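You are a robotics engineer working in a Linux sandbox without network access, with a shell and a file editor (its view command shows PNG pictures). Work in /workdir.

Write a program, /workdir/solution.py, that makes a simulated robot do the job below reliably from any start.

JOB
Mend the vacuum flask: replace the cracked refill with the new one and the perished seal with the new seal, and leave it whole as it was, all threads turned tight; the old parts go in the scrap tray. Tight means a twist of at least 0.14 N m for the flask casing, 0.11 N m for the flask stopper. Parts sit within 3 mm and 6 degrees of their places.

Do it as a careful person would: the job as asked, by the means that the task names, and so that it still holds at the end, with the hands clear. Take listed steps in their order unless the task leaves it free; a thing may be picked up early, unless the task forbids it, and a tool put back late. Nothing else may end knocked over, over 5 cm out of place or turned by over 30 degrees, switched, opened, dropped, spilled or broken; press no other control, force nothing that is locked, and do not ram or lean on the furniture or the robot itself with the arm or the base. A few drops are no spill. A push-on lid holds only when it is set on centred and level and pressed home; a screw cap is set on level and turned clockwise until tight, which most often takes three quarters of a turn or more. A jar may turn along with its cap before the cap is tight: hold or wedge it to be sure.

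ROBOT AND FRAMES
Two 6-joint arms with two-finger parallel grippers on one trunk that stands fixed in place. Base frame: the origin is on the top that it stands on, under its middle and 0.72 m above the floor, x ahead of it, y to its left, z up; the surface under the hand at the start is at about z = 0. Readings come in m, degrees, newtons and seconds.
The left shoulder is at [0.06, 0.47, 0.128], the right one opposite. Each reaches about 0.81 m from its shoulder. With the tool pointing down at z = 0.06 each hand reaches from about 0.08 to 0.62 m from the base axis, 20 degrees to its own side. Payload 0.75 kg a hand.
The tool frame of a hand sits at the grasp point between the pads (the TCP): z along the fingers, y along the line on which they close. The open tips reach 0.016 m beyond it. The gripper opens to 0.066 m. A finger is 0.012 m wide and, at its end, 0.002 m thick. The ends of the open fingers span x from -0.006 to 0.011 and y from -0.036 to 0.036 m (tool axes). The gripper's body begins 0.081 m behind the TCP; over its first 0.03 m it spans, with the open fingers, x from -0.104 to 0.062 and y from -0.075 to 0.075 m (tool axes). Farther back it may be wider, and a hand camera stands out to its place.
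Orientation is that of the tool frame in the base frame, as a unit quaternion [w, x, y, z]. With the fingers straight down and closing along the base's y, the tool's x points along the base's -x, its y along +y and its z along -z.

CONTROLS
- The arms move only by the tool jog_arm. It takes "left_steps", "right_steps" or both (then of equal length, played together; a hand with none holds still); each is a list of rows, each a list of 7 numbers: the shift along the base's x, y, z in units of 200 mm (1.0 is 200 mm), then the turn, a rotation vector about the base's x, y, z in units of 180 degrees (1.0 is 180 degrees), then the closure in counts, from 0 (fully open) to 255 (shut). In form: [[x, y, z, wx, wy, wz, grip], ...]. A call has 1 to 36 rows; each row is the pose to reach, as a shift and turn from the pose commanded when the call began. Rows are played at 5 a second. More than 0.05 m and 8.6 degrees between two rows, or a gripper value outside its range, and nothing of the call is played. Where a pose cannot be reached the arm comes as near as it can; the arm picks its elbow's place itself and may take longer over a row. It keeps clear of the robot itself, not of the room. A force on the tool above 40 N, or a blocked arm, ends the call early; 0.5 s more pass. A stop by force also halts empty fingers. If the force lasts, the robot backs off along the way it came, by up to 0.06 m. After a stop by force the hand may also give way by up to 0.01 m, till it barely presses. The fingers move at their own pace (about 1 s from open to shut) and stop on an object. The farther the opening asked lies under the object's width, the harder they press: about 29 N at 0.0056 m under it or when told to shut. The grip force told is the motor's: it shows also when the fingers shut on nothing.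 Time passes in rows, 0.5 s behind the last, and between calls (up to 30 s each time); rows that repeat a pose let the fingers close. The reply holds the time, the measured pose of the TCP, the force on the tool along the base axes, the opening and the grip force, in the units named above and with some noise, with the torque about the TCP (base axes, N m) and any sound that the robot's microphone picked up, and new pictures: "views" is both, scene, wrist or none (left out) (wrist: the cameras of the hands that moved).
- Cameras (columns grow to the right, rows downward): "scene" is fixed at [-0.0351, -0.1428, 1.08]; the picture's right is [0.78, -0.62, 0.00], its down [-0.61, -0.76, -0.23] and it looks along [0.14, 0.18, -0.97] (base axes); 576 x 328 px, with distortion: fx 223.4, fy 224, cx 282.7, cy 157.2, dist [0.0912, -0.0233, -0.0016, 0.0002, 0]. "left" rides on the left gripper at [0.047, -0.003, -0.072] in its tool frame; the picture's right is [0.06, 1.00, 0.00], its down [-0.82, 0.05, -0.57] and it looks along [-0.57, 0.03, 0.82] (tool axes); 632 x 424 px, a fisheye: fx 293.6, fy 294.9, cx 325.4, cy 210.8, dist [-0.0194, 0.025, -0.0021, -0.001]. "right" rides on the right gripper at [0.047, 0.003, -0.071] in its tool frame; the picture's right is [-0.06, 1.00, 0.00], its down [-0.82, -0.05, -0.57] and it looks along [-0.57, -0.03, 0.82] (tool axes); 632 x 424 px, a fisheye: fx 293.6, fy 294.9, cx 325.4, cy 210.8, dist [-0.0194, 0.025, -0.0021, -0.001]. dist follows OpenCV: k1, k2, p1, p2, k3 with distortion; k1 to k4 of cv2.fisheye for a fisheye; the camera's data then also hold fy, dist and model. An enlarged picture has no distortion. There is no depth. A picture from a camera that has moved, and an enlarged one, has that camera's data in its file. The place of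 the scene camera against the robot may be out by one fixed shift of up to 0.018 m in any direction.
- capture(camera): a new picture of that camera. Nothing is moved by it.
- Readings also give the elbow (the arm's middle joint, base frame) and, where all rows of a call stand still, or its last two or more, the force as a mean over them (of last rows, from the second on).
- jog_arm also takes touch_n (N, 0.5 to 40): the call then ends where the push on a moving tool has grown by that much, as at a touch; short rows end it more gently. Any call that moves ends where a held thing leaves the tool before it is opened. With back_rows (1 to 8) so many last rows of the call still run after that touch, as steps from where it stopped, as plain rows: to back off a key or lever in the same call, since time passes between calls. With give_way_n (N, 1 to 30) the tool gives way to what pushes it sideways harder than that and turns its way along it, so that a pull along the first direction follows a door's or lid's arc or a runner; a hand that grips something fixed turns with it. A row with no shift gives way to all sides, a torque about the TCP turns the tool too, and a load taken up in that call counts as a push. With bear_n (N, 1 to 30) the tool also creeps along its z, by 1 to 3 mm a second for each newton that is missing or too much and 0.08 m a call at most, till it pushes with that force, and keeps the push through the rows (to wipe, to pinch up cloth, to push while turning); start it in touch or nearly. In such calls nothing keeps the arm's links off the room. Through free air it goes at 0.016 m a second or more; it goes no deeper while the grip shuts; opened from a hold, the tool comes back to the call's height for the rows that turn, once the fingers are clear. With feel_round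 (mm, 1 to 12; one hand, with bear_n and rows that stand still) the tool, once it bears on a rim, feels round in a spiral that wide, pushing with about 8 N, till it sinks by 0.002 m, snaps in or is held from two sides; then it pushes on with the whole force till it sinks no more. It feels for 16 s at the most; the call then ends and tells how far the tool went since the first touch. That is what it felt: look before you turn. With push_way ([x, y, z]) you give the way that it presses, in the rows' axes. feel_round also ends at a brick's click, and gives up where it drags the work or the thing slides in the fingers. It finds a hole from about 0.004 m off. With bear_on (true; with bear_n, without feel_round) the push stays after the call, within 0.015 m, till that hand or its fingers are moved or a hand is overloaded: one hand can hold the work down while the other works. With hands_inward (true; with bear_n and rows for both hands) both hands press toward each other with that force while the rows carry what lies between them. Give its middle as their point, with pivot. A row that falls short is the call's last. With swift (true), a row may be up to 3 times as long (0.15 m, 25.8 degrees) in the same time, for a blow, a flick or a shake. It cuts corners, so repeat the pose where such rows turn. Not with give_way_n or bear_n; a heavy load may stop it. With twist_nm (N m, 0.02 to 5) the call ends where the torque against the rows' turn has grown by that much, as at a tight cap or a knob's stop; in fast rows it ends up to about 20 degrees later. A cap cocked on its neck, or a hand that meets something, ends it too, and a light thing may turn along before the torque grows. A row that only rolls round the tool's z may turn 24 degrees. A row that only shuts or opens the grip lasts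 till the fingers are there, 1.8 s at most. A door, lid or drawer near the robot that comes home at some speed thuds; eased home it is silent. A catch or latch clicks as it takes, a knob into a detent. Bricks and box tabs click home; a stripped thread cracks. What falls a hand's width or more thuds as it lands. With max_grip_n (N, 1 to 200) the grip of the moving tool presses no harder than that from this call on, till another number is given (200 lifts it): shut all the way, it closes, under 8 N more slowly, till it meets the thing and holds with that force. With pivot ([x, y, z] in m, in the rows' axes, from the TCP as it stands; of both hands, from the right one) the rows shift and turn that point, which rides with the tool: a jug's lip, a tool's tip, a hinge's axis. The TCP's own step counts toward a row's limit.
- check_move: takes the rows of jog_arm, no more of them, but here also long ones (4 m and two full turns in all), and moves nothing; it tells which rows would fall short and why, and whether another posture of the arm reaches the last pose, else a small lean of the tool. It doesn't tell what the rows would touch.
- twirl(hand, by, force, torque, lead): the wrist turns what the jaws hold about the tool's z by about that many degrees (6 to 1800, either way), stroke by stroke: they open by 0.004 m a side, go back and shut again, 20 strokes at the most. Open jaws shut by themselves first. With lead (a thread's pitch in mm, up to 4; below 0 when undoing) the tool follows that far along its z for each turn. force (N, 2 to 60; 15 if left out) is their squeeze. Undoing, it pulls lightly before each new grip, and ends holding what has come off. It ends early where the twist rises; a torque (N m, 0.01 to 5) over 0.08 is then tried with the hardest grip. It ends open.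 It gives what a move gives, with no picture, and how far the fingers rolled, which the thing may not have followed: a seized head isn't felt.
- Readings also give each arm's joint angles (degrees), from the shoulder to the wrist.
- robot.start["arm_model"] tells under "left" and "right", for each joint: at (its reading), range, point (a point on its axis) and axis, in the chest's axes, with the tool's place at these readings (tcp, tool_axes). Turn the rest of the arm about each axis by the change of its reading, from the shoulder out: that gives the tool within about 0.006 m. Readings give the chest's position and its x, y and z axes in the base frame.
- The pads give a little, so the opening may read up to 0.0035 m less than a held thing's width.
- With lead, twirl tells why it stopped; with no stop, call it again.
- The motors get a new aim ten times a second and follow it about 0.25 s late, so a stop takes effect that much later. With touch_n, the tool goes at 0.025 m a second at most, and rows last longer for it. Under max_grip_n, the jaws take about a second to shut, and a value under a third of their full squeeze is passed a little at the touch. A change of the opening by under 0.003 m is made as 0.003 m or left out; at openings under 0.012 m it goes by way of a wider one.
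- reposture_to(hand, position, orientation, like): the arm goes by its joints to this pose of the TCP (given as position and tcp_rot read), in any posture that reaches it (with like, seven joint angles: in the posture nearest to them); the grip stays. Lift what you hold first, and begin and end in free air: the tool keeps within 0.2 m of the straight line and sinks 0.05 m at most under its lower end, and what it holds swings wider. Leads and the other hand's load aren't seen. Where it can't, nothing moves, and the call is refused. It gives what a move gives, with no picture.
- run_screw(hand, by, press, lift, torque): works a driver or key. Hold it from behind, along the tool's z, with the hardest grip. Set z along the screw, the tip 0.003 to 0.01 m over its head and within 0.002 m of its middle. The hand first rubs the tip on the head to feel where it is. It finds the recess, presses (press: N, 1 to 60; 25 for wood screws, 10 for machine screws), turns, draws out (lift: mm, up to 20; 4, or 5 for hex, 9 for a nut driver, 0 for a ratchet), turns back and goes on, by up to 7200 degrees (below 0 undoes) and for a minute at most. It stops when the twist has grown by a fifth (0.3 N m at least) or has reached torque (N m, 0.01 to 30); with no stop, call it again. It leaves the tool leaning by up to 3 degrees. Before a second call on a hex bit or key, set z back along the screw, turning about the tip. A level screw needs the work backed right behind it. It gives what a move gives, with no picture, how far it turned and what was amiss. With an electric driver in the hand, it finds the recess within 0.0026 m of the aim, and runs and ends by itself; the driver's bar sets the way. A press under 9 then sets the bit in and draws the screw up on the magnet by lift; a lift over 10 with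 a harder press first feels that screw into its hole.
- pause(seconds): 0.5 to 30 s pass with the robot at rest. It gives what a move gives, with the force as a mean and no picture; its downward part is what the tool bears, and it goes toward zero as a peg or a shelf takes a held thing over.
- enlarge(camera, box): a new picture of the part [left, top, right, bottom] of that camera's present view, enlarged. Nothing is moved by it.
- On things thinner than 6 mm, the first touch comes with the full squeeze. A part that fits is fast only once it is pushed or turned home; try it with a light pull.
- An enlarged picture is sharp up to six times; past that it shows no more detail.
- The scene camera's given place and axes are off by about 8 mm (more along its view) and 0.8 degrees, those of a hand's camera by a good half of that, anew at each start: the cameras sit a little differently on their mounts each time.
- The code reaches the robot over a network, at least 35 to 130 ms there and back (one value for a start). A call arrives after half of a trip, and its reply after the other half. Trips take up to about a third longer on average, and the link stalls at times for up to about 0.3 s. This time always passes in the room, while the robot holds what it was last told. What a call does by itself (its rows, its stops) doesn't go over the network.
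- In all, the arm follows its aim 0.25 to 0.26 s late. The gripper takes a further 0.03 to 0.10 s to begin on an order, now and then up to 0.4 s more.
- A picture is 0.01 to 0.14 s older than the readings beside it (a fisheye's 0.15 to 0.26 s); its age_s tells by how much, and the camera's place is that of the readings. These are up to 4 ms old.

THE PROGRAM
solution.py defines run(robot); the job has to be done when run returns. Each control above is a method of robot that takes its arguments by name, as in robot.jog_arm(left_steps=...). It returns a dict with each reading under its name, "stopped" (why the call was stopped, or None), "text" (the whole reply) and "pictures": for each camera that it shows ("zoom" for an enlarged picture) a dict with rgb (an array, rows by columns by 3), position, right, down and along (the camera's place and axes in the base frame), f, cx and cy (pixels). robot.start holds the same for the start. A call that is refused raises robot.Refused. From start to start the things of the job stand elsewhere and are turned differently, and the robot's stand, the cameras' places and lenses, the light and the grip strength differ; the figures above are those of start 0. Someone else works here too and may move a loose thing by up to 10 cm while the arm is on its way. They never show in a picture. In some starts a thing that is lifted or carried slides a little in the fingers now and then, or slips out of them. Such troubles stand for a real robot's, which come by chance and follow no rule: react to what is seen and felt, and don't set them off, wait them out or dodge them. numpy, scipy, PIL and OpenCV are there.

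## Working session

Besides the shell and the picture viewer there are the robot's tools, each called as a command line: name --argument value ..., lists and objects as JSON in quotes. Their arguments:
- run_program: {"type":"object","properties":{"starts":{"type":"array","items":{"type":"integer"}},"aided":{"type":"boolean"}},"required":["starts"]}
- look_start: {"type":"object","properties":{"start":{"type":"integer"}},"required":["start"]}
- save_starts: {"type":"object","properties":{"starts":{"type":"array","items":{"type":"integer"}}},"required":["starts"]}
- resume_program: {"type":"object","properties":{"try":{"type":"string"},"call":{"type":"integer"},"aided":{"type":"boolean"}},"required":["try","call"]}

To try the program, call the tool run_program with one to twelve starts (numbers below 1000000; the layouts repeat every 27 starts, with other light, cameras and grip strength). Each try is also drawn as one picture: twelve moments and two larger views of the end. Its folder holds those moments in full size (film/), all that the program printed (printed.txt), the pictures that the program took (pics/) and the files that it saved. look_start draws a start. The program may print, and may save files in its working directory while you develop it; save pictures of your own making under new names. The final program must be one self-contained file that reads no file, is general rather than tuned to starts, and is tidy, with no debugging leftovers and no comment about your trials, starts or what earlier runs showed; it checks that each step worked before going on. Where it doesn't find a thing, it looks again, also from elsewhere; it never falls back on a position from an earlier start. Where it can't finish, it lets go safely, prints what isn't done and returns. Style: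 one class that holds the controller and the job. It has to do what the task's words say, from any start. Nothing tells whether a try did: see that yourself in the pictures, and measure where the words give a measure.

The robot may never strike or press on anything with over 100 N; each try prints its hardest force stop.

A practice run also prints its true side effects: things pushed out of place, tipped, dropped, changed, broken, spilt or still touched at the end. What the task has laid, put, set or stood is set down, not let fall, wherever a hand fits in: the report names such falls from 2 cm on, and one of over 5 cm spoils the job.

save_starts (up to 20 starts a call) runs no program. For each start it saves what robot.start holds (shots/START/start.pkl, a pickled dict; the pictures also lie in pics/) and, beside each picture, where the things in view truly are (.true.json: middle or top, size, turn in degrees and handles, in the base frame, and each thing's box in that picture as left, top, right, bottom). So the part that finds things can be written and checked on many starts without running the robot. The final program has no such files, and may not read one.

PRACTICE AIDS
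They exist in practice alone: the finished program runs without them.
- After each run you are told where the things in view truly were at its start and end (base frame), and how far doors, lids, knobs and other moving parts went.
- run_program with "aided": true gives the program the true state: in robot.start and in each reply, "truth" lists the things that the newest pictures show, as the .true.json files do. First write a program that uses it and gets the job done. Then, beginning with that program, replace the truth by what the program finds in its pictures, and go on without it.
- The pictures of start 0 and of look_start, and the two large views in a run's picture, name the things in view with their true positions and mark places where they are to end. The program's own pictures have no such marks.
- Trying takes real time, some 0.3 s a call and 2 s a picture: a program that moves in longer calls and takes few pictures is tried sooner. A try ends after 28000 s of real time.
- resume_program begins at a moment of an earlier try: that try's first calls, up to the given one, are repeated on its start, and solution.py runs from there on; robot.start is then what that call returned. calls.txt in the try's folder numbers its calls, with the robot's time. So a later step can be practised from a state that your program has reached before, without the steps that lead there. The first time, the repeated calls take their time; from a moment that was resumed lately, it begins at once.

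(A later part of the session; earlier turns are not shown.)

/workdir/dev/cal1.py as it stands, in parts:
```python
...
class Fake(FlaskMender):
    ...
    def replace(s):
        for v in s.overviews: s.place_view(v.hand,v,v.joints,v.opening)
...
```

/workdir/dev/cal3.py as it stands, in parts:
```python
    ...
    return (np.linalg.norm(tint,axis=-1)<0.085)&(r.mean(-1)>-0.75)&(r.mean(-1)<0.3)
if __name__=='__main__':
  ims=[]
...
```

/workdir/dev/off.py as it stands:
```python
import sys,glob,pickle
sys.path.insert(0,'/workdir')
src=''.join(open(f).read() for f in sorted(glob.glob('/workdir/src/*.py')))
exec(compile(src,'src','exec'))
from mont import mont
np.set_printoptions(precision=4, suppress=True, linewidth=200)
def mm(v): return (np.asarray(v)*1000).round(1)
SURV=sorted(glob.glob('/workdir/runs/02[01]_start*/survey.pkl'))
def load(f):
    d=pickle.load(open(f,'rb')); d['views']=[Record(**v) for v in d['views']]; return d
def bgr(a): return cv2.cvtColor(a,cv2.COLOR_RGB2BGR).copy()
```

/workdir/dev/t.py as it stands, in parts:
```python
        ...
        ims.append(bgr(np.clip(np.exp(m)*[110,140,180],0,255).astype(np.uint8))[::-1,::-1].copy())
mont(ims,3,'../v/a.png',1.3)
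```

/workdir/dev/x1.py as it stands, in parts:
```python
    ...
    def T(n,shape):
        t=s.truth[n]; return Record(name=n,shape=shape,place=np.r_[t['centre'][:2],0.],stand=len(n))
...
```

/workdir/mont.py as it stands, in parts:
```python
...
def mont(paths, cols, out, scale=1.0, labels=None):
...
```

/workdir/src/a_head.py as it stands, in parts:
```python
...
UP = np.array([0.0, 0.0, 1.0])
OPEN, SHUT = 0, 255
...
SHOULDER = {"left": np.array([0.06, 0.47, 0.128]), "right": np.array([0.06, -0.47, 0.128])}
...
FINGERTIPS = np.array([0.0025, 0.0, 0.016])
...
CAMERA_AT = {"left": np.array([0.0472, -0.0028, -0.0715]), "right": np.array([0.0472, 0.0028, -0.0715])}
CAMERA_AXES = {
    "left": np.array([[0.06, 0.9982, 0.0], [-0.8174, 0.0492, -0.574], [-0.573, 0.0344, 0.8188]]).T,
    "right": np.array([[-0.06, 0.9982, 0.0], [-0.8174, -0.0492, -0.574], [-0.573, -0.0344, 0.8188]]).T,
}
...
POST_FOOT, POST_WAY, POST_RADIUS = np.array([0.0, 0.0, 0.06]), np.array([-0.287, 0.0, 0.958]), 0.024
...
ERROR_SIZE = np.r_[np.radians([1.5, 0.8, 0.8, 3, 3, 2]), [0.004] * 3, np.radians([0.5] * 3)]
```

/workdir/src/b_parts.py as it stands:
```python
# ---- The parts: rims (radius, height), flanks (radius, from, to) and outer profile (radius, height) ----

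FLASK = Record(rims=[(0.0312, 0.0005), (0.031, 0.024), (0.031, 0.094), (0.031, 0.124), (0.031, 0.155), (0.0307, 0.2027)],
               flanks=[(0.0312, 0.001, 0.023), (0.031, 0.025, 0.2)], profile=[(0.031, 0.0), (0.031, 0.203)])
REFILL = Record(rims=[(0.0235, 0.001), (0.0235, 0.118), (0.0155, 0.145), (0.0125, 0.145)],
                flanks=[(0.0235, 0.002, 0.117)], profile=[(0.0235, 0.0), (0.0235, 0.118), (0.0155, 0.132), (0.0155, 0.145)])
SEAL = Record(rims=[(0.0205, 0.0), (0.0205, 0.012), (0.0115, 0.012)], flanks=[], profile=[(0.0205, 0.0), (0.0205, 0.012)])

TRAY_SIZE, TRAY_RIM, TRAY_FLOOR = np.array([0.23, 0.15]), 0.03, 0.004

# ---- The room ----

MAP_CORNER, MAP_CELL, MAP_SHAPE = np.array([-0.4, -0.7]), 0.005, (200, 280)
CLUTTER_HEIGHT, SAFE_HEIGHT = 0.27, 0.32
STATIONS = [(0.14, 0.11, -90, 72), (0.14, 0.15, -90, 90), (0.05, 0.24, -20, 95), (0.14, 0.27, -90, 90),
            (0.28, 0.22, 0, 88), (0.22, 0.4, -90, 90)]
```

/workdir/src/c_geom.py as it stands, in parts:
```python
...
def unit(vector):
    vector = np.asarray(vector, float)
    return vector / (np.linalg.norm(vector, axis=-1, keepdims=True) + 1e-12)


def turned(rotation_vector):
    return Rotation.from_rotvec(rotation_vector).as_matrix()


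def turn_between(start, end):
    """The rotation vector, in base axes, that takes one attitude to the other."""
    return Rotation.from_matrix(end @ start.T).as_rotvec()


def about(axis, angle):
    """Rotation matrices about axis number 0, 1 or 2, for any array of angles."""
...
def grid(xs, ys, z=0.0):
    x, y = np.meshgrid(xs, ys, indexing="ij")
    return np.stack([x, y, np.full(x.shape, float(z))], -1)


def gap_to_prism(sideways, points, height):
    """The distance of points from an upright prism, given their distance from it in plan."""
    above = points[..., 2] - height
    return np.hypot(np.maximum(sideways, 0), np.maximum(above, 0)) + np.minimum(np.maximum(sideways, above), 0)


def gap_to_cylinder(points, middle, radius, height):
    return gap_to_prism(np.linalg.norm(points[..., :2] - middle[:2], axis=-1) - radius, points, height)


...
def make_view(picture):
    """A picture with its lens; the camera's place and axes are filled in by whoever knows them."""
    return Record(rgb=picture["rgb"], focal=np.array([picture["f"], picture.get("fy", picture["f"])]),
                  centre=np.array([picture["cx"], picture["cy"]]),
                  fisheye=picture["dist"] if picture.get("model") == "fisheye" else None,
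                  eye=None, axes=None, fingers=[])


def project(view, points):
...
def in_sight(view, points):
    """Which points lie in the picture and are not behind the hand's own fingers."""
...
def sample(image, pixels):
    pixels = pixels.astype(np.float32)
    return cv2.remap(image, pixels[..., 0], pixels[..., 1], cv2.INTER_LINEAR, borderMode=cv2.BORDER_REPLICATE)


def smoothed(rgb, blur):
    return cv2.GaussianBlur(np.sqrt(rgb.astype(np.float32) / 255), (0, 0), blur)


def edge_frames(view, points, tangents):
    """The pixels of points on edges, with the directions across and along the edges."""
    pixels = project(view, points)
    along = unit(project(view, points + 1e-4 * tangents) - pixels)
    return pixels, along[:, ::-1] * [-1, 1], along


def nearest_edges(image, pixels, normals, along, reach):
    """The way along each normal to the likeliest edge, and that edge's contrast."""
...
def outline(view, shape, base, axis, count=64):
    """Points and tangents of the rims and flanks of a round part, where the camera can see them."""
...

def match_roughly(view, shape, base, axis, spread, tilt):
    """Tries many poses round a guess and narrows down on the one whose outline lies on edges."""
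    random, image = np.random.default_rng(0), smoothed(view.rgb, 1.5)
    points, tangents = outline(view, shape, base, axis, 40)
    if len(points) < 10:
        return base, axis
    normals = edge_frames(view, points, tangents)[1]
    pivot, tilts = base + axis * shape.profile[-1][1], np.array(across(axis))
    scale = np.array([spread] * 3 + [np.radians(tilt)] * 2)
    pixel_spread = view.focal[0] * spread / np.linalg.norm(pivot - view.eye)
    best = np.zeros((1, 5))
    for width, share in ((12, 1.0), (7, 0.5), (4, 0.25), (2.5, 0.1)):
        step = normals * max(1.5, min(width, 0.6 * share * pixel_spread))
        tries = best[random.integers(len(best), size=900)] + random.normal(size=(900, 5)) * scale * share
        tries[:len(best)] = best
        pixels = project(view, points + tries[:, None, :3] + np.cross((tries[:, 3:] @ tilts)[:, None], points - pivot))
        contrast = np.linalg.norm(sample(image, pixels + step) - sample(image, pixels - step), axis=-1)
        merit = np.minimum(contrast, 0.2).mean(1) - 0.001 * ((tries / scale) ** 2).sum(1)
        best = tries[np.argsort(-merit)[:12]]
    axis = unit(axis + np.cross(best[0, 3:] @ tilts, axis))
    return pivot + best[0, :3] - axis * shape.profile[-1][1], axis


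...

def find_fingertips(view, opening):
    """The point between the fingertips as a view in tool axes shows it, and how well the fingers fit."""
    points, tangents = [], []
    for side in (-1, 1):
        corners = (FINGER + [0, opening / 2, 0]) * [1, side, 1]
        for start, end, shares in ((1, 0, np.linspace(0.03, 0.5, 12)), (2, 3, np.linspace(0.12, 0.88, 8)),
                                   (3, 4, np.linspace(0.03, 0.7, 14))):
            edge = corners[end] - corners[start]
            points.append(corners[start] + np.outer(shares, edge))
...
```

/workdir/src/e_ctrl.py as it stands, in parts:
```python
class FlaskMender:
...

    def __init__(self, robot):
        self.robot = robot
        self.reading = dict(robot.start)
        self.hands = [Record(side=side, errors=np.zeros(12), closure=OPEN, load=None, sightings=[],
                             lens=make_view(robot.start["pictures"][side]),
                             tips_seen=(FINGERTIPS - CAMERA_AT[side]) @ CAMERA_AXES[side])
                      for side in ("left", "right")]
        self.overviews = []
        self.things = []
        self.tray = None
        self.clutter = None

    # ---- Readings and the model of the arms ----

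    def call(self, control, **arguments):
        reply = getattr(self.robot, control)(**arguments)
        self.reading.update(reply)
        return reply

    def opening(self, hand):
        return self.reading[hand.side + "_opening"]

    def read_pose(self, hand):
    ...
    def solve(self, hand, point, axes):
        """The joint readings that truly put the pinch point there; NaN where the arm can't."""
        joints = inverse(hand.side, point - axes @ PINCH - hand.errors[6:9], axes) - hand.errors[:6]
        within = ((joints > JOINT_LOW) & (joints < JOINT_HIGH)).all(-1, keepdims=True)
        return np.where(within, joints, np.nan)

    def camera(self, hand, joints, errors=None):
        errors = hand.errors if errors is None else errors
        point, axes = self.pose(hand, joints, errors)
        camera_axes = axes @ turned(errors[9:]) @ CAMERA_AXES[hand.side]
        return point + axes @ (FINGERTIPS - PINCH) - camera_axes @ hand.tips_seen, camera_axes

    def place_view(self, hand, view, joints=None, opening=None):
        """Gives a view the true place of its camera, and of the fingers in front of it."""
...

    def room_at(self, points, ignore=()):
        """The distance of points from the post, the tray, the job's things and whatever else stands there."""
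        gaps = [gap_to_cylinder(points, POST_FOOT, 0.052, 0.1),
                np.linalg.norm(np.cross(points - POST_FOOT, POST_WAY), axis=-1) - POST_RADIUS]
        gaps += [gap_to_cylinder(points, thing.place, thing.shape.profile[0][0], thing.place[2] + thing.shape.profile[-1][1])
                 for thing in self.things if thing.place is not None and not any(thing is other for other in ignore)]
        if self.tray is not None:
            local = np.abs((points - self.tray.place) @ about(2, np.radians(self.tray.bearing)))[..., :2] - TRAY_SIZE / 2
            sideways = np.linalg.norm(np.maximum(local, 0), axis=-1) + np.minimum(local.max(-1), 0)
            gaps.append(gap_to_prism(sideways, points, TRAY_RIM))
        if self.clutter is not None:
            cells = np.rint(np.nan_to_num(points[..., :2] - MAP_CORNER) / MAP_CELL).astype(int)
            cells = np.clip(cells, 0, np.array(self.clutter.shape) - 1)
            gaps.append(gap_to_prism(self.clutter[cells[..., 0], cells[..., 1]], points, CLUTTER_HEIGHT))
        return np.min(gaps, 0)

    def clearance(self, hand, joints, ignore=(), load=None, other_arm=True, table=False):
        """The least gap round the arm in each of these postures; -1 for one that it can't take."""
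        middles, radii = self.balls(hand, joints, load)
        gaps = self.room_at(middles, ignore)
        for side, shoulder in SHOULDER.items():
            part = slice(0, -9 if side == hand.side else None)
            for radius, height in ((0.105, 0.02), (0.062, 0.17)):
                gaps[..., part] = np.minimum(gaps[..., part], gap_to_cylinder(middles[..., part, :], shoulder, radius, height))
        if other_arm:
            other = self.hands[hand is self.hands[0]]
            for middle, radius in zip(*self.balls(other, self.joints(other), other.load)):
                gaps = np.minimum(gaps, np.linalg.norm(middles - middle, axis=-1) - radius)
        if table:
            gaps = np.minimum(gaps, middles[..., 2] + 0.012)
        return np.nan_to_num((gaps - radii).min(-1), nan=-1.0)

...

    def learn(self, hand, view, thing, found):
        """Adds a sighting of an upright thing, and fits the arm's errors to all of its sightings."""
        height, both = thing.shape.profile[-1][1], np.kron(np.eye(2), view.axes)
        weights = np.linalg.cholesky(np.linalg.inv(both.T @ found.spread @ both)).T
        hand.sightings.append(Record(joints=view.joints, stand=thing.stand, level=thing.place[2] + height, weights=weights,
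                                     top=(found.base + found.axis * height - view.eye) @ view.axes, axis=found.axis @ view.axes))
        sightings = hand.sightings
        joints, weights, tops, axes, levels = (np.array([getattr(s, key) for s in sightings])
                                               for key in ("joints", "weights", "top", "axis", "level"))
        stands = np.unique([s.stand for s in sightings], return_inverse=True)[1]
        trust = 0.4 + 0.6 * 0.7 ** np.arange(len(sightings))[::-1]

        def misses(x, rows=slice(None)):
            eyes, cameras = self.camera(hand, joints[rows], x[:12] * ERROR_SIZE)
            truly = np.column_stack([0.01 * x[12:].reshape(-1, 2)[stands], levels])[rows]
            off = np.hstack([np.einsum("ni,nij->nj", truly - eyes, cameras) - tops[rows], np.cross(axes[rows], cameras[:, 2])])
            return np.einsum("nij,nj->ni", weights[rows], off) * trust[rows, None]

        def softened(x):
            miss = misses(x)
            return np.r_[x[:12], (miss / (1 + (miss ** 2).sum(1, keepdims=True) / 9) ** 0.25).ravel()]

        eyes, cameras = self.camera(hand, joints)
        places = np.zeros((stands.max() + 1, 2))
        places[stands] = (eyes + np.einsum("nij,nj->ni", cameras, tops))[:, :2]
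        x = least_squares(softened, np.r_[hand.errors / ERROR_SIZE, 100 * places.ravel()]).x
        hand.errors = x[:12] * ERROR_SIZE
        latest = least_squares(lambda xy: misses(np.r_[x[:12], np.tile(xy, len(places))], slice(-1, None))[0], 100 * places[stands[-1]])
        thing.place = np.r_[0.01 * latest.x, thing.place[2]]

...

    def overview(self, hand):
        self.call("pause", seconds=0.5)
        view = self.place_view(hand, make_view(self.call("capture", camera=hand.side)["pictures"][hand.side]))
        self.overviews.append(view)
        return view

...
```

View /workdir/v/a.png

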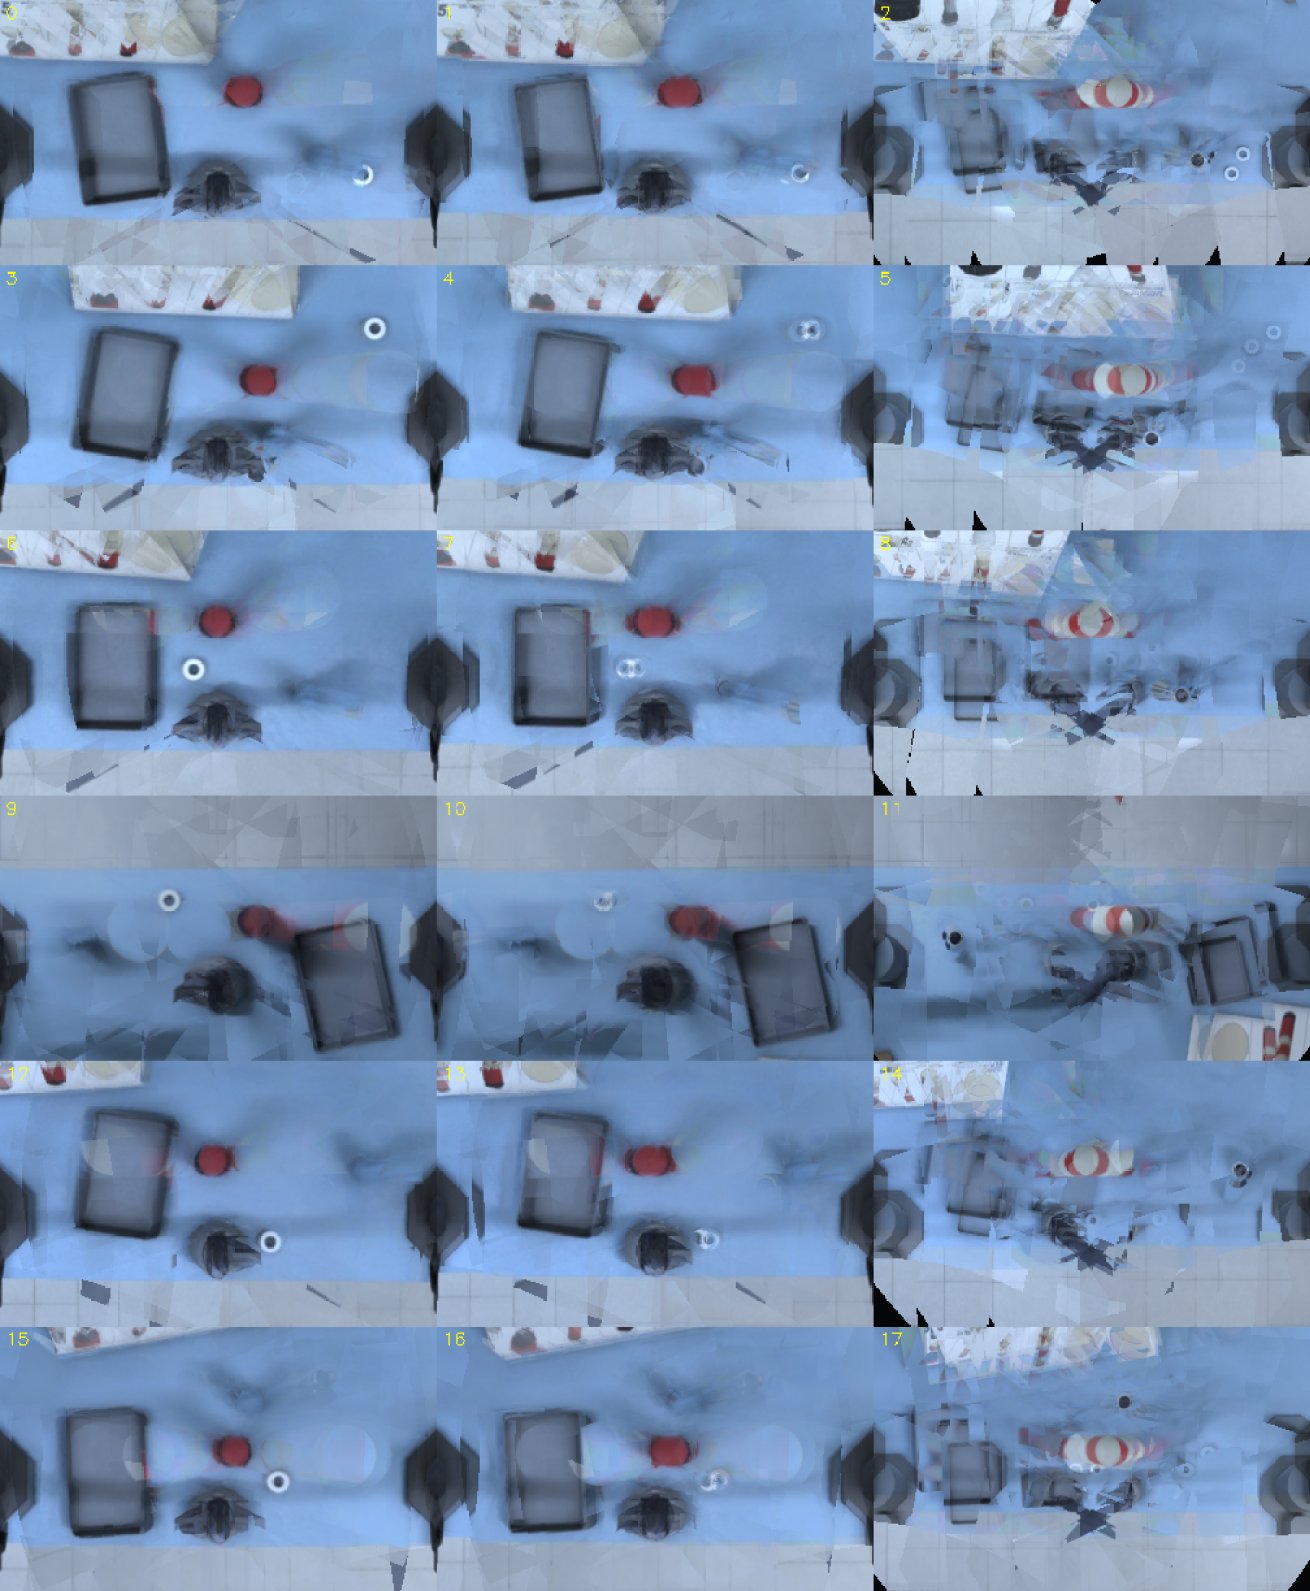

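```bash
cd /workdir && cp -r src src_v1 && python3 - <<'E'
import re
g=open('src/c_geom.py').read()
a=g.index('def match_roughly'); b=g.index('def find_fingertips')
new='''def match_roughly(view, shape, base, axis, doubt):
    """Tries many poses round a guess and narrows down on the one whose outline lies on edges."""
    random, image = np.random.default_rng(0), smoothed(view.rgb, 1.5)
    points, tangents = outline(view, shape, base, axis, 40)
    if len(points) < 10:
        return base, axis
    normals, top, root = edge_frames(view, points, tangents)[1], base + axis * shape.height, np.linalg.cholesky(doubt)
    pixel_spread = view.focal[0] * np.sqrt(np.diag(doubt)[:3].max()) / np.linalg.norm(top - view.eye)
    best = np.zeros((1, 6))
    for width, share in ((12, 1.2), (7, 0.6), (4, 0.3), (2.5, 0.12)):
        step = normals * max(1.5, min(width, 0.6 * share * pixel_spread))
        tries = best[random.integers(len(best), size=900)] + random.normal(size=(900, 6)) * share
        tries[:len(best)] = best
        moves = tries @ root.T
        pixels = project(view, points + moves[:, None, :3] + np.cross(moves[:, None, 3:], points - top))
        contrast = np.linalg.norm(sample(image, pixels + step) - sample(image, pixels - step), axis=-1)
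        best = tries[np.argsort(0.001 * (tries ** 2).sum(1) - np.minimum(contrast, 0.2).mean(1))[:12]]
    move = root @ best[0]
    axis = turned(move[3:]) @ axis
    return top + move[:3] - axis * shape.height, axis


def match(view, shape, base, axis, doubt):
    """Fits a round part to a picture, from a guess of its base and axis.

    The doubt of the guess, and that of the result, is a covariance of the part's top
    and of a small turn about it. The share tells how much of the outline lies on edges.
    """
    base, axis = match_roughly(view, shape, base, axis, doubt)
    image, damping = smoothed(view.rgb, 0.8), np.linalg.inv(doubt)
    for reach in (6, 4, 3, 2, 2):
        points, tangents = outline(view, shape, base, axis)
        if len(points) < 20:
            return Record(base=base, axis=axis, share=0.0)
        pixels, normals, along = edge_frames(view, points, tangents)
        miss, contrast = nearest_edges(image, pixels, normals, along, reach)
        top, found = base + axis * shape.height, contrast > 0.025
        slide = np.stack([((project(view, points + 1e-5 * e) - pixels) * normals).sum(1) for e in np.eye(3)], 1) / 1e-5
        effect, step = np.hstack([slide, np.cross(points - top, slide)]), np.zeros(6)
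        for _ in range(6):
            weight = found / (1 + ((miss - effect @ step) / max(0.6, reach / 4)) ** 2)
            knowledge = effect.T @ (effect * weight[:, None]) / 4
            step = np.linalg.solve(knowledge + damping, effect.T @ (miss * weight) / 4)
        axis = turned(step[3:]) @ axis
        base = top + step[:3] - axis * shape.height
    ray = top - view.eye
    depth = ray * (0.00015 + 0.2 * np.linalg.norm(ray) / view.focal[0]) / shape.radius
    doubt = np.linalg.inv(knowledge + 0.01 * damping) + loosely(0.0002, 0.17)
    doubt[:3, :3] += np.outer(depth, depth)
    share = float((found & (np.abs(miss - effect @ step) < 1.2)).mean())
    return Record(base=base, axis=axis, top=base + axis * shape.height, share=share, doubt=doubt)


def loosely(metres, degrees):
    """The doubt of a pose that is known to about so much."""
    return np.diag([metres] * 3 + [np.radians(degrees)] * 3) ** 2


'''
open('src/c_geom.py','w').write(g[:a]+new+g[b:])
open('src/b_parts.py','w').write('''
# ---- The parts ----


def round_part(profile, rims, flanks=(), marks=()):
    """A turned part, measured from the middle of its base.

    profile: its outer (radius, height) from the base up; rims: (radius, height) of its visible edges;
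    flanks: (radius, from, to) of its straight sides; marks: (tone, height, ring, other ring), where
    the first ring of radii has more of that tone than the other one when it is seen from above.
    """
    return Record(profile=profile, rims=rims, flanks=flanks, marks=marks,
                  radius=max(radius for radius, _ in profile), height=profile[-1][1])


POST = round_part([(0.05, 0), (0.05, 0.045), (0.046, 0.046), (0.046, 0.09)],
                  [(0.05, 0.0005), (0.049, 0.045)], [(0.05, 0.001, 0.042)])
FLASK = round_part([(0.031, 0), (0.031, 0.203)],
                   [(0.0312, 0.0005), (0.031, 0.024), (0.031, 0.094), (0.031, 0.124), (0.031, 0.155), (0.0307, 0.2027)],
                   [(0.0312, 0.001, 0.023), (0.031, 0.025, 0.2)],
                   [("red", 0.03, (0, 0.031), (0.045, 0.06)), ("pale", 0.203, (0, 0.03), (0.04, 0.055))])
REFILL = round_part([(0.0235, 0), (0.0235, 0.113), (0.0155, 0.128), (0.0155, 0.145)],
                    [(0.0235, 0.113), (0.0155, 0.128), (0.0155, 0.145), (0.012, 0.145)], [(0.0235, 0.08, 0.113)],
                    [("light", 0.145, (0.012, 0.016), (0, 0.01)), ("light", 0.145, (0.018, 0.03), (0, 0.01))])
SEAL = round_part([(0.0202, 0), (0.0202, 0.012)], [(0.0202, 0), (0.02, 0.012), (0.0117, 0.012)], [],
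                  [("pale", 0.012, (0.013, 0.019), (0, 0.009)), ("pale", 0.012, (0.013, 0.019), (0.023, 0.03))])
TRAY_SIZE, TRAY_RIM, TRAY_FLOOR = np.array([0.23, 0.15]), 0.03, 0.004

# ---- The room ----

MAP_CORNER, MAP_CELL, MAP_SHAPE = np.array([-0.35, -0.65]), 0.0025, (380, 520)
CLUTTER_HEIGHT, SAFE_HEIGHT = 0.27, 0.32
STATIONS = [(0.14, 0.11, -90, 72), (0.14, 0.15, -90, 90), (0.05, 0.24, -20, 95), (0.14, 0.27, -90, 90),
            (0.28, 0.22, 0, 88), (0.22, 0.4, -90, 90)]
''')
open('src/d_map.py','w').write('''

# ---- Maps of the table ----

def map_points(height=0.0):
    return grid(*(MAP_CORNER[i] + MAP_CELL * np.arange(MAP_SHAPE[i]) for i in (0, 1)), height)


def on_map(values, points):
    cells = np.rint(np.nan_to_num(points[..., :2] - MAP_CORNER) / MAP_CELL).astype(int)
    cells = np.clip(cells, 0, np.array(MAP_SHAPE) - 1)
    return values[cells[..., 0], cells[..., 1]]


def ring_kernel(inner, outer):
    steps = np.arange(-int(outer / MAP_CELL) - 1, int(outer / MAP_CELL) + 2) * MAP_CELL
    radius = np.hypot(steps, steps[:, None])
    weights = np.clip(np.minimum(radius - inner if inner else 1, outer - radius) / MAP_CELL + 0.5, 0, 1)
    return (weights / weights.sum()).astype(np.float32)


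def ring_mean(values, inner, outer):
    return cv2.filter2D(values.astype(np.float32), -1, ring_kernel(inner, outer))


def tone(view, name):
    """One quality of each pixel, judged against the colour of the table."""
    relative = np.log((cv2.GaussianBlur(view.rgb.astype(np.float32), (0, 0), 0.7) + 4) / (view.hand.table_colour + 4))
    light = relative.mean(-1)
    if name == "table":
        tint = np.linalg.norm(cv2.GaussianBlur(relative - light[..., None], (0, 0), 1.5), axis=-1)
        return cv2.erode(((tint < 0.085) & (light > -0.75) & (light < 0.3)).astype(np.float32), np.ones((3, 3)))
    return {"light": np.clip(light, -1, 0), "pale": np.clip(2 * relative[..., 0], 0, 1),
            "red": np.clip(2 * (relative[..., 0] - relative[..., 1] - 0.5), 0, 1)}[name].astype(np.float32)


def from_above(view, name, height):
    """A tone of the view laid out on the map at some height, and where the view shows that well."""
    points = map_points(height)
    seen = unit(view.eye - points)[..., 2] > (0.25 if name == "red" or height > 0.15 else 0.48)
    seen[seen] = in_sight(view, points[seen])
    return sample(tone(view, name), project(view, points)) * seen, seen


def likeness(views, shape):
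    """For each place on the map, how much the views agree that such a part stands there."""
    votes, counts = np.zeros((2, len(shape.marks)) + MAP_SHAPE)
    for view in views:
        layers = {key: from_above(view, *key) for key in {mark[:2] for mark in shape.marks}}
        for k, (name, height, *rings) in enumerate(shape.marks):
            values, seen = layers[name, height]
            shown = [ring_mean(seen, *ring) for ring in rings]
            more, less = (ring_mean(values, *ring) / (share + 1e-6) for ring, share in zip(rings, shown))
            usable = np.minimum(*shown) > 0.6
            votes[k] += usable * np.clip(more - less, -0.1, 0.6)
            counts[k] += usable
    return (votes / (counts + 1)).min(0)


def peaks(values, count):
    """The places of the highest few hills on a map, the highest first."""
    values, points = values.copy(), map_points()
    for _ in range(count):
        cell = np.unravel_index(values.argmax(), MAP_SHAPE)
        yield points[cell], values[cell]
        values[np.linalg.norm(points - points[cell], axis=-1) < 0.03] = -1


def gap_to_tray(tray, points):
    """The distance of points from the tray's rim in plan; below zero inside it."""
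    local = np.abs((points - tray.place) @ about(2, np.radians(tray.bearing)))[..., :2] - TRAY_SIZE / 2
    return np.linalg.norm(np.maximum(local, 0), axis=-1) + np.minimum(local.max(-1), 0)


def find_tray(views, allowed):
    """The rectangle of the tray's size whose rim is dark against the table round it and its own floor."""
    layers, seen = np.swapaxes([from_above(view, "light", TRAY_RIM - 0.004) for view in views], 0, 1)
    light = (layers.sum(0) / (seen.sum(0) + 0.3)).astype(np.float32)
    steps = np.arange(-64, 65) * MAP_CELL
    offsets, best = grid(steps, steps), Record(merit=-1)
    for bearing in range(-90, 90, 3):
        gap = gap_to_tray(Record(place=np.zeros(3), bearing=bearing), offsets)
        local = offsets @ about(2, np.radians(bearing))
        sides = np.argmax(np.concatenate([local[..., :2], -local[..., :2]], -1) - np.tile(TRAY_SIZE / 2, 2), -1)
        rim, outside, inside = np.abs(gap + 0.003) < 0.004, np.abs(gap - 0.014) < 0.007, np.abs(gap + 0.025) < 0.008
        contrasts = []
        for side in range(4):
            zones = [zone & (sides == side) for zone in (rim, outside, inside)]
            kernel = sum(weight * zone / zone.sum() for weight, zone in zip((-1, 0.6, 0.4), zones))
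            contrasts.append(cv2.filter2D(light, -1, kernel.astype(np.float32)))
        merit = (np.mean(contrasts, 0) + np.min(contrasts, 0)) / 2 * allowed
        if merit.max() > best.merit:
            best = Record(place=next(peaks(merit, 1))[0], bearing=bearing, merit=merit.max())
    return best
''')
c=open('src/e_ctrl.py').read()
a=c.index('    def __init__'); b=c.index('    # ---- Readings')
c=c[:a]+'''    def __init__(self, robot):
        self.robot = robot
        self.reading = dict(robot.start)
        # What is believed of both arms' errors and of the things' places, and the covariance of that.
        self.belief = np.zeros(24)
        self.doubt = np.diag(np.tile(ERROR_SIZE, 2) ** 2)
        self.belief, self.doubt = np.pad(self.belief, (0, 3 * len(THINGS))), np.pad(self.doubt, (0, 3 * len(THINGS)))
        self.hands = []
        for first, side in ((0, "left"), (12, "right")):
            self.hands.append(Record(
                side=side, slots=np.arange(first, first + 12), errors=self.belief[first:first + 12],
                tips_seen=(FINGERTIPS - CAMERA_AT[side]) @ CAMERA_AXES[side], lens=make_view(robot.start["pictures"][side]),
                closure=OPEN, load=None, table_colour=None, last_look=np.zeros(6)))
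        self.things = []
        for first, (name, shape) in zip(range(24, len(self.belief), 3), THINGS):
            self.things.append(Record(name=name, shape=shape, slots=np.arange(first, first + 3),
                                      place=self.belief[first:first + 3], standing=False))
        self.post, self.flask, self.casing, self.refill, self.seal, self.old_seal = self.things
        self.overviews = []
        self.tray = self.bare = self.clutter = self.off_table = None

'''+c[b:]
a=c.index('    def learn'); b=c.index('    def overview')
c=c[:a]+'''    def put(self, thing, place, spread=0.005):
        """Notes that a thing now stands at about this place."""
        thing.place[:], thing.standing = place, True
        self.doubt[thing.slots] = self.doubt[:, thing.slots] = 0
        self.doubt[thing.slots, thing.slots] = np.array([spread, spread, 0.0003]) ** 2

    def inspect(self, view, thing):
        """Fits an upright thing to a view; if it is there, its place and the arm's errors are corrected by that."""
        hand, top = view.hand, thing.place + UP * thing.shape.height
        self.place_view(hand, view, view.joints, view.opening)
        moved, hand.last_look = np.abs(view.joints - hand.last_look).max(), view.joints
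        self.doubt[hand.slots, hand.slots] += ERROR_DRIFT ** 2 * min(1.0, 0.05 + moved)
        effect = np.zeros((6, len(self.belief)))
        effect[:3, thing.slots] = np.eye(3)
        for slot, change in zip(hand.slots, 1e-4 * np.eye(12)):
            eye, axes = self.camera(hand, view.joints, hand.errors + change)
            turn = turn_between(view.axes, axes)
            effect[:, slot] = -1e4 * np.r_[eye - view.eye + np.cross(turn, top - view.eye), turn]
        expected = effect @ self.doubt @ effect.T
        found = match(view, thing.shape, thing.place, UP, expected + loosely(0.001, 0.3))
        self.debug_fit(view, thing, found)
        if found.share < 0.5:
            return False
        miss = np.r_[found.top - top, np.cross(UP, found.axis)[:2]]
        weight = np.linalg.inv((expected + found.doubt)[:5, :5])
        surprise = miss @ weight @ miss
        self.debug_surprise(surprise)
        if surprise > 40:
            return False
        gain = self.doubt @ effect[:5].T @ weight
        self.belief += gain @ miss
        self.doubt -= gain @ effect[:5] @ self.doubt
        self.doubt = (self.doubt + self.doubt.T) / 2
        return True

    def shows(self, view, thing):
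        """How much of a thing's outline lies free in a view."""
        points = outline(Record(**{**vars(view), "fingers": []}), thing.shape, thing.place, UP)[0]
        ends = thing.place + np.outer([0, thing.shape.height], UP)
        if len(points) < 20 or not in_sight(Record(**{**vars(view), "fingers": []}), ends).all():
            return 0.0
        rays = points[:, None] + (view.eye - points)[:, None] * np.linspace(0.02, 0.9, 30)[:, None]
        return float((in_sight(view, points) & (self.room_at(rays, [thing], False).min(1) > 0)).mean())

    def study(self, thing, views):
        """Inspects a thing in those views that show it well; tells in how many it was found."""
        shares = [self.shows(view, thing) for view in views]
        count = sum(self.inspect(views[k], thing) for k in np.argsort(shares)[::-1] if shares[k] > 0.7)
        for view in views:
            self.place_view(view.hand, view, view.joints, view.opening)
        return count

    def locate(self, thing, views):
        """Searches the views for a thing."""
        thing.standing = False
        merit = likeness(views, thing.shape) * (self.room_at(map_points(0.01)) > 0.5 * thing.shape.radius)
        for place, height in peaks(merit, 3):
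            self.debug_peak(thing, place, height)
            if height < 0.06:
                break
            self.put(thing, place, 0.015 if self.bare is None else 0.004)
            if self.study(thing, views):
                return True
        thing.standing = False
        return False

    def map_table(self):
        """Maps where the table has been seen bare; whatever else stands on it is kept clear of."""
        bare = sum(from_above(view, "table", 0.0)[0] > 0.5 for view in self.overviews) > 0
        bare = ring_mean(ring_mean(bare, 0, 0.015) > 0.9, 0, 0.015) > 0.02
        table = np.zeros(MAP_SHAPE, np.uint8)
        cv2.fillConvexPoly(table, cv2.convexHull(cv2.findNonZero(bare.astype(np.uint8))), 1)
        self.off_table = MAP_CELL * cv2.distanceTransform(table, cv2.DIST_L2, 5)
        self.bare, self.tray, self.clutter = bare, None, None
        self.tray = find_tray(self.overviews, self.off_table > 0.05)
        points = map_points()
        known = self.room_at(points) < 0.02
        for shoulder in SHOULDER.values():
            known |= (np.abs(points - shoulder + [0.04, 0, 0])[..., :2] < [0.16, 0.125]).all(-1)
        unknown = (self.off_table > 0) & ~bare & ~known
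        unknown = ring_mean(ring_mean(unknown, 0, 0.032) > 0.97, 0, 0.045) * unknown > 0.01
        self.clutter = MAP_CELL * cv2.distanceTransform((~unknown).astype(np.uint8), cv2.DIST_L2, 5)

    def take_stock(self):
        """Finds everything in the overviews taken so far."""
        middle = grid(np.arange(0, 0.25, 0.01), np.arange(-0.35, 0.35, 0.01))
        for hand in self.hands:
            hand.table_colour = np.median(np.vstack([sample(view.rgb, project(view, middle))[in_sight(view, middle)]
                                                     for view in self.overviews if view.hand is hand]), 0)
        self.put(self.post, np.zeros(3), 0.001)
        self.locate(self.flask, self.overviews)
        self.study(self.post, self.overviews)
        self.map_table()
        self.locate(self.seal, self.overviews)
        self.locate(self.refill, self.overviews)

'''+c[b:]
a=c.index('    def room_at'); b=c.index('    def clearance')
c=c[:a]+'''    def room_at(self, points, ignore=(), clutter=True):
        """The distance of points from the post, the tray, the job's things and whatever else stands there."""
        gaps = [np.linalg.norm(np.cross(points - POST_FOOT, POST_WAY), axis=-1) - POST_RADIUS]
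        gaps += [gap_to_cylinder(points, thing.place, thing.shape.radius, thing.place[2] + thing.shape.height)
                 for thing in self.things if thing.standing and not any(thing is other for other in ignore)]
        if any(self.post is other for other in ignore):
            gaps[0] = gaps[0] + (points[..., 2] < POST.height)
        if self.tray is not None:
            gaps.append(gap_to_prism(gap_to_tray(self.tray, points), points, TRAY_RIM))
        if self.clutter is not None and clutter:
            gaps.append(gap_to_prism(on_map(self.clutter, points), points, CLUTTER_HEIGHT))
        return np.min(gaps, 0)

'''+c[b:]
open('src/e_ctrl.py','w').write(c)
h=open('src/a_head.py').read()
h+='ERROR_DRIFT = np.r_[np.radians([0.1, 0.15, 0.15, 0.35, 0.35, 0.35]), [0.0004] * 3, np.radians([0.02] * 3)]\n'
open('src/a_head.py','w').write(h)
p=open('src/b_parts.py').read()
p=p.replace('TRAY_SIZE, TRAY_RIM','''CASING = round_part([(0.031, 0), (0.031, 0.179)],
                    [(0.031, 0.0003), (0.031, 0.07), (0.031, 0.1), (0.031, 0.131), (0.0307, 0.1787)], [(0.031, 0.001, 0.176)],
                    [("red", 0.006, (0, 0.031), (0.045, 0.06)), ("pale", 0.179, (0, 0.03), (0.04, 0.055))])
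THINGS = [("post", POST), ("flask", FLASK), ("casing", CASING), ("new refill", REFILL), ("new seal", SEAL), ("old seal", SEAL)]
TRAY_SIZE, TRAY_RIM''')
open('src/b_parts.py','w').write(p)
E
cat > dev/det.py <<'E'
from off import *
import time
class Fake(FlaskMender):
    def __init__(s,d,verbose=False):
        pic=dict(rgb=None,f=1,cx=0,cy=0); super().__init__(Record(start=dict(pictures=dict(left=pic,right=pic))))
        for h in s.hands: h.tips_seen=d['hands'][h.side][1]
        s.overviews=d['views']; s.verbose=verbose; s.notes=[]
        for v in s.overviews: v.hand=s.hands[v.hand=='right']; s.place_view(v.hand,v,v.joints,v.opening)
    def debug_fit(s,view,thing,found): s.notes.append(f"{[v is view for v in s.overviews].index(True)}:{found.share:.2f}")
    def debug_surprise(s,x): s.notes[-1]+=f"/{x:.0f}"
    def debug_peak(s,thing,place,h): s.notes.append(f"\n    {thing.name} {mm(place[:2])} {h:.2f}")
def drawmap(s,d):
    im=np.zeros(MAP_SHAPE+(3,),np.uint8); im[s.off_table>0]=(90,60,30); im[s.bare]=(230,170,100); im[s.clutter==0]=(0,0,200)
    im[np.abs(gap_to_tray(s.tray,map_points()))<0.002]=(255,255,255)
    for t in s.things:
        if t.standing: cv2.circle(im,tuple(int(a) for a in ((t.place[:2]-MAP_CORNER)/MAP_CELL)[::-1]),int(t.shape.radius/MAP_CELL),(255,255,255),1)
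    for nme,t in d['truth'].items():
        c=np.array(t['centre']); R=about(2,np.radians(t['yaw']))[:2,:2]; sz=np.array(t['size'][:2])/2
        P=(c[:2]+np.array([[1,1],[1,-1],[-1,-1],[-1,1]])*sz@R.T-MAP_CORNER)/MAP_CELL
        cv2.polylines(im,[P[:,::-1].astype(np.int32)],True,(0,200,0),1)
    return im[::-1,::-1].copy()
def one(f):
    d=load(f); s=Fake(d); t=time.time(); s.take_stock(); T=d['truth']
    e=lambda th,n: mm(th.place[:2]-T[n]['centre'][:2]) if th.standing else 'NONE'
    txt=f"{f.split('/')[-2]} {time.time()-t:.0f}s flask {e(s.flask,'flask casing')} seal {e(s.seal,'new seal')} refill {e(s.refill,'new refill')} tray {mm(s.tray.place[:2]-T['scrap tray']['centre'][:2])} {(s.tray.bearing-T['scrap tray']['yaw'])%180-90} {s.tray.merit:.2f}"
    return txt,' '.join(s.notes),drawmap(s,d)
if __name__=='__main__':
    from multiprocessing import Pool
    cv2.setNumThreads(1)
    F=[f for f in SURV if len(sys.argv)<3 or any(f'start{a}/' in f for a in sys.argv[2:])]
    R=Pool(2).map(one,F)
    for a,b,_ in R: print(a,b if sys.argv[1]=='v' else '')
    mont([r[2] for r in R],4,'../v/a.png',0.7,labels=[f.split('/')[-2] for f in F])
E
cd dev && OMP_NUM_THREADS=1 python3 det.py v
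```

```text
020_start23 12s flask [ 6.5 12.6] seal [-5.9 14.9] refill [4.4 6.6] tray [  9.5 -33.5] 10.0 0.09 
    flask [182.5 170. ] 0.31 11:0.88/2 9:0.91/3 6:0.90/1 7:0.90/0 1:0.99/29 2:0.88/53 5:0.74/96 3:0.75/31 8:0.42 5:0.39 6:0.66/35 7:0.64/3 0:0.74/7 3:0.68/4 2:0.63/5 
    new seal [197.5 457.5] 0.20 5:1.00/1 2:0.71/12 4:0.86/9 
    new refill [147.5 367.5] 0.29 9:0.54/3 5:0.75/8 6:0.43 7:0.30 2:0.87/2 11:0.41
020_start4 12s flask [4.6 0.7] seal [ 4.5 -8.6] refill [444.7 305.9] tray [ 18.5 -23.5] -2.0 0.18 
    flask [182.5 -37.5] 0.47 11:0.94/2 9:0.91/1 6:0.92/1 7:0.88/0 0:0.90/1 1:0.89/0 5:0.94/1 3:0.94/1 9:0.89/0 0:0.66/22 3:0.49 6:0.62/40 11:0.96/6 1:0.70/1 2:0.47 
    new seal [  27.5 -285. ] 0.19 8:1.00/0 9:0.94/1 0:0.55/5 5:0.65/27 1:0.79/14 3:0.94/10 
    new refill [527.5  87.5] 0.22 8:0.22 0:0.38 2:0.38 
    new refill [497.5  97.5] 0.22 11:0.26 8:0.61/15 2:0.35 0:0.23
021_start113 12s flask [-11.6   4. ] seal [ 3.5 13.5] refill [9.  8.6] tray [0.5 4. ] -3.0 0.19 
    flask [  67.5 -247.5] 0.35 8:0.89/11 1:0.98/12 0:0.98/2 5:0.98/3 3:1.00/1 9:0.90/107 9:0.59/4 6:0.50/3 0:0.58/13 7:0.60/1 1:0.64/3 2:0.67/12 3:0.56/19 
    new seal [ 60. -80.] 0.18 9:0.48 5:0.93/7 6:0.44 7:0.83/33 0:0.96/3 1:0.92/1 3:0.90/1 8:0.80/6 11:0.42 
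    new refill [ 187.5 -135. ] 0.22 11:0.69/24 9:0.59/27 8:0.81/6 7:0.72/14 0:0.67/17 5:0.76/1 1:0.61/2 3:0.74/1
021_start144 12s flask [-2.   6.1] seal [-0.8  2.4] refill [-0.9  5.8] tray [  7.5 -19. ] -2.0 0.18 
    flask [132.5 -75. ] 0.29 11:0.94/2 9:0.86/1 6:0.92/1 7:0.89/0 0:0.87/4 1:0.87/0 5:0.98/1 3:0.92/1 8:0.55/1 0:0.62/30 2:0.57/2 6:0.94/2 7:0.89/2 1:0.77/4 
    new seal [ 232.5 -302.5] 0.31 11:0.84/0 10:0.91/0 9:1.00/0 8:0.86/0 5:0.88/8 0:0.95/6 1:0.93/3 3:0.93/1 
    new refill [  22.5 -110. ] 0.33 8:0.85/1 5:0.92/0 6:0.90/3 7:0.89/2 1:0.78/3 3:0.75/2
021_start174 12s flask [10.3 11. ] seal [10.  13.5] refill [ 6.9 13.3] tray [ 10.  -20.5] -2.0 0.21 
    flask [190.   17.5] 0.41 11:0.95/2 9:0.89/2 6:0.87/1 7:0.90/0 1:0.89/1 3:0.91/1 5:0.97/1 0:0.90/0 9:0.44 0:0.65/23 3:0.49 6:0.68/41 8:0.54/6 1:0.60/1 7:0.95/8 
    new seal [102.5  65. ] 0.26 11:0.96/8 9:0.97/5 6:0.95/0 7:0.96/0 0:0.88/4 3:0.85/0 1:0.90/0 5:0.80/1 
    new refill [  47.5 -160. ] 0.23 8:0.86/1 1:0.73/4 5:0.91/0 7:0.82/3 0:0.74/2 3:0.87/0 9:0.89/3
021_start202 11s flask [ 7.5 -0.2] seal [10.6 42. ] refill [ 3.3 -9.6] tray [ 5. 26.] 3.0 0.17 
    flask [  25.  -102.5] 0.27 6:0.43 1:0.91/14 7:0.89/2 3:0.86/1 8:0.95/1 5:0.90/1 3:0.33 1:0.63/9 0:0.58/1 6:0.63/13 7:0.79/3 2:0.62/14 
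    new seal [  35. -250.] 0.18 8:0.16 9:0.12 5:0.90/6 7:0.00 1:0.70/5 0:0.63/2 3:0.79/6 
    new refill [ -80. -280.] 0.30 9:0.75/5 3:0.46 1:0.49
021_start230 12s flask [2.  2.4] seal [13.6 20.8] refill [-133.4 -634.6] tray [ 3.5 -8.5] -3.0 0.22 
    flask [115. -95.] 0.36 11:0.81/2 9:0.77/2 6:0.76/1 7:0.76/0 0:0.94/1 1:0.95/1 5:0.88/8 3:0.90/2 2:0.68/4 0:0.66/18 1:0.60/1 7:0.78/4 8:0.86/0 9:0.87/0 6:0.68/1 
    new seal [175.  117.5] 0.24 11:0.82/13 10:0.83/3 6:0.72/1 7:0.82/0 1:0.95/5 2:0.82/0 5:0.76/15 3:0.73/5 0:0.87/4 9:0.59/2 
    new refill [ -50. -375.] 0.30 11:0.33 1:0.37 3:0.40 5:0.54/11 0:0.37
021_start259 11s flask [2.  0.1] seal [7.  3.2] refill [5.4 2.3] tray [  5. -42.] -3.0 0.17 
    flask [150.   52.5] 0.28 11:0.85/18 9:0.83/2 6:0.89/2 7:0.87/0 0:0.86/1 1:0.86/2 5:0.97/2 3:0.93/0 8:0.66/1 1:0.59/7 0:0.60/20 6:0.62/20 2:0.50 
    new seal [ 17.5 -82.5] 0.22 8:0.73/22 7:0.92/12 6:0.94/0 
    new refill [ 157.5 -285. ] 0.25 8:0.87/4 9:0.67/3 0:0.69/4 5:0.50/2 1:0.72/2 3:0.77/1
021_start27 11s flask [ 61.9 678.5] seal [  3.  -19.4] refill [  8.3 -16.6] tray [12.  12.5] 1.0 0.11 
    flask [202.5 607.5] 0.25 6:0.51/3 7:0.49 8:0.58/8 1:0.95/2 0:0.70/37 6:0.63/11 2:0.70/5 
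    new seal [  -5.  -267.5] 0.20 8:1.00/0 9:0.93/0 5:0.40 7:0.83/0 1:0.77/8 3:0.82/5 2:0.81/3 
    new refill [ 137.5 -200. ] 0.31 11:0.73/4 9:0.90/3 8:0.95/2 7:0.81/2 0:0.43 5:0.61/2 1:0.45 3:0.45
021_start289 12s flask [7.9 0.1] seal [11.8 15.2] refill [11.4 13.8] tray [16.5 20.5] 3.0 0.20 
    flask [127.5  17.5] 0.23 11:0.96/13 9:0.88/2 6:0.93/2 7:0.85/0 0:0.90/3 1:0.88/2 5:0.95/6 3:0.93/1 2:0.58/4 1:0.59/16 6:0.58/33 7:0.68/13 0:0.61/3 8:0.40 9:0.54/4 
    new seal [ 70.  -92.5] 0.14 11:0.25 9:0.27 8:0.80/30 7:0.91/11 6:0.00 3:0.80/16 0:0.72/5 1:0.65/2 
    new refill [222.5 -45. ] 0.27 11:0.72/2 10:0.78/1 9:0.76/5 8:0.81/1 6:0.88/3 5:0.62/2 4:0.71/9 3:0.66/3 0:0.70/8 1:0.60/5 7:0.82/1
021_start319 12s flask [-4.8 17.5] seal [15.3 28.8] refill [-32.8 449.3] tray [28.5 48.5] 0.0 0.15 
    flask [150.  292.5] 0.18 11:0.92/2 9:0.88/1 6:0.87/6 7:0.82/1 3:1.00/7 2:0.86/36 5:0.90/39 8:0.47 0:0.74/11 6:0.66/32 7:0.68/2 2:0.59/1 
    new seal [265.   17.5] 0.17 11:0.55/48 10:0.40 9:0.83/29 7:0.94/4 3:0.95/3 6:0.90/3 5:0.95/3 4:0.90/8 0:0.94/10 1:0.96/4 
    new refill [117.5 590. ] 0.30 9:0.66/12 2:0.30 6:0.56/6 7:0.60/2
021_start348 13s flask [3.7 2.2] seal [ 7.6 17.4] refill [10.2 11.6] tray [ 6. -9.] -1.0 0.15 
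    flask [132.5  12.5] 0.23 11:0.89/2 9:0.83/2 6:0.88/2 7:0.86/0 0:0.89/1 1:0.86/1 5:0.91/1 3:0.86/2 3:0.42 1:0.57/19 6:0.53/11 7:0.53/18 0:0.66/14 8:0.54/3 2:0.60/9 
    new seal [ 47.5 222.5] 0.20 1:1.00/0 3:0.88/7 2:1.00/0 9:0.70/18 7:0.64/3 
    new refill [210.  60.] 0.34 11:0.70/2 10:0.77/2 9:0.66/3 7:0.74/5 3:0.83/7 6:0.75/1 5:0.69/2 4:0.78/5 0:0.91/7 1:0.91/1 2:0.75/3
021_start55 11s flask [12.5  0.1] seal [26.1 38.2] refill [444.9 419.9] tray [18. 28.] 4.0 0.17 
    flask [ 250.  -382.5] 0.38 11:0.71/1 10:0.91/30 0:0.98/1 1:0.98/1 3:0.98/0 8:0.68/3 0:0.59/14 2:0.61/2 6:0.67/15 1:0.70/9 7:0.82/1 
    new seal [  17.5 -280. ] 0.20 8:0.16 9:0.13 0:0.89/1 5:0.51/11 1:0.93/3 3:0.98/3 
    new refill [512.5 187.5] 0.21 11:0.34 8:0.71/17 2:0.33 4:0.52/2 1:0.29
021_start83 12s flask [ 8.9 -7.1] seal [ 4.1 -9. ] refill [ 5.7 -5.1] tray [18.5  8.5] 1.0 0.17 
    flask [ 70. 105.] 0.30 11:0.97/7 9:0.89/3 6:0.89/2 7:0.88/1 3:0.82/3 1:0.90/1 2:0.86/1 5:0.86/4 8:0.65/2 6:0.67/11 2:0.37 7:0.00 
    new seal [125.  232.5] 0.24 11:0.89/15 2:0.84/2 1:1.00/0 5:0.77/1 3:0.90/0 
    new refill [-132.5    0. ] 0.30 0:0.37 
    new refill [ 510. -500.] 0.23 11:0.23 5:0.12 3:0.17 
    new refill [ 5. 95.] 0.23 11:0.73/6 9:0.74/2 2:0.82/3 1:0.79/1 0:0.77/1
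```

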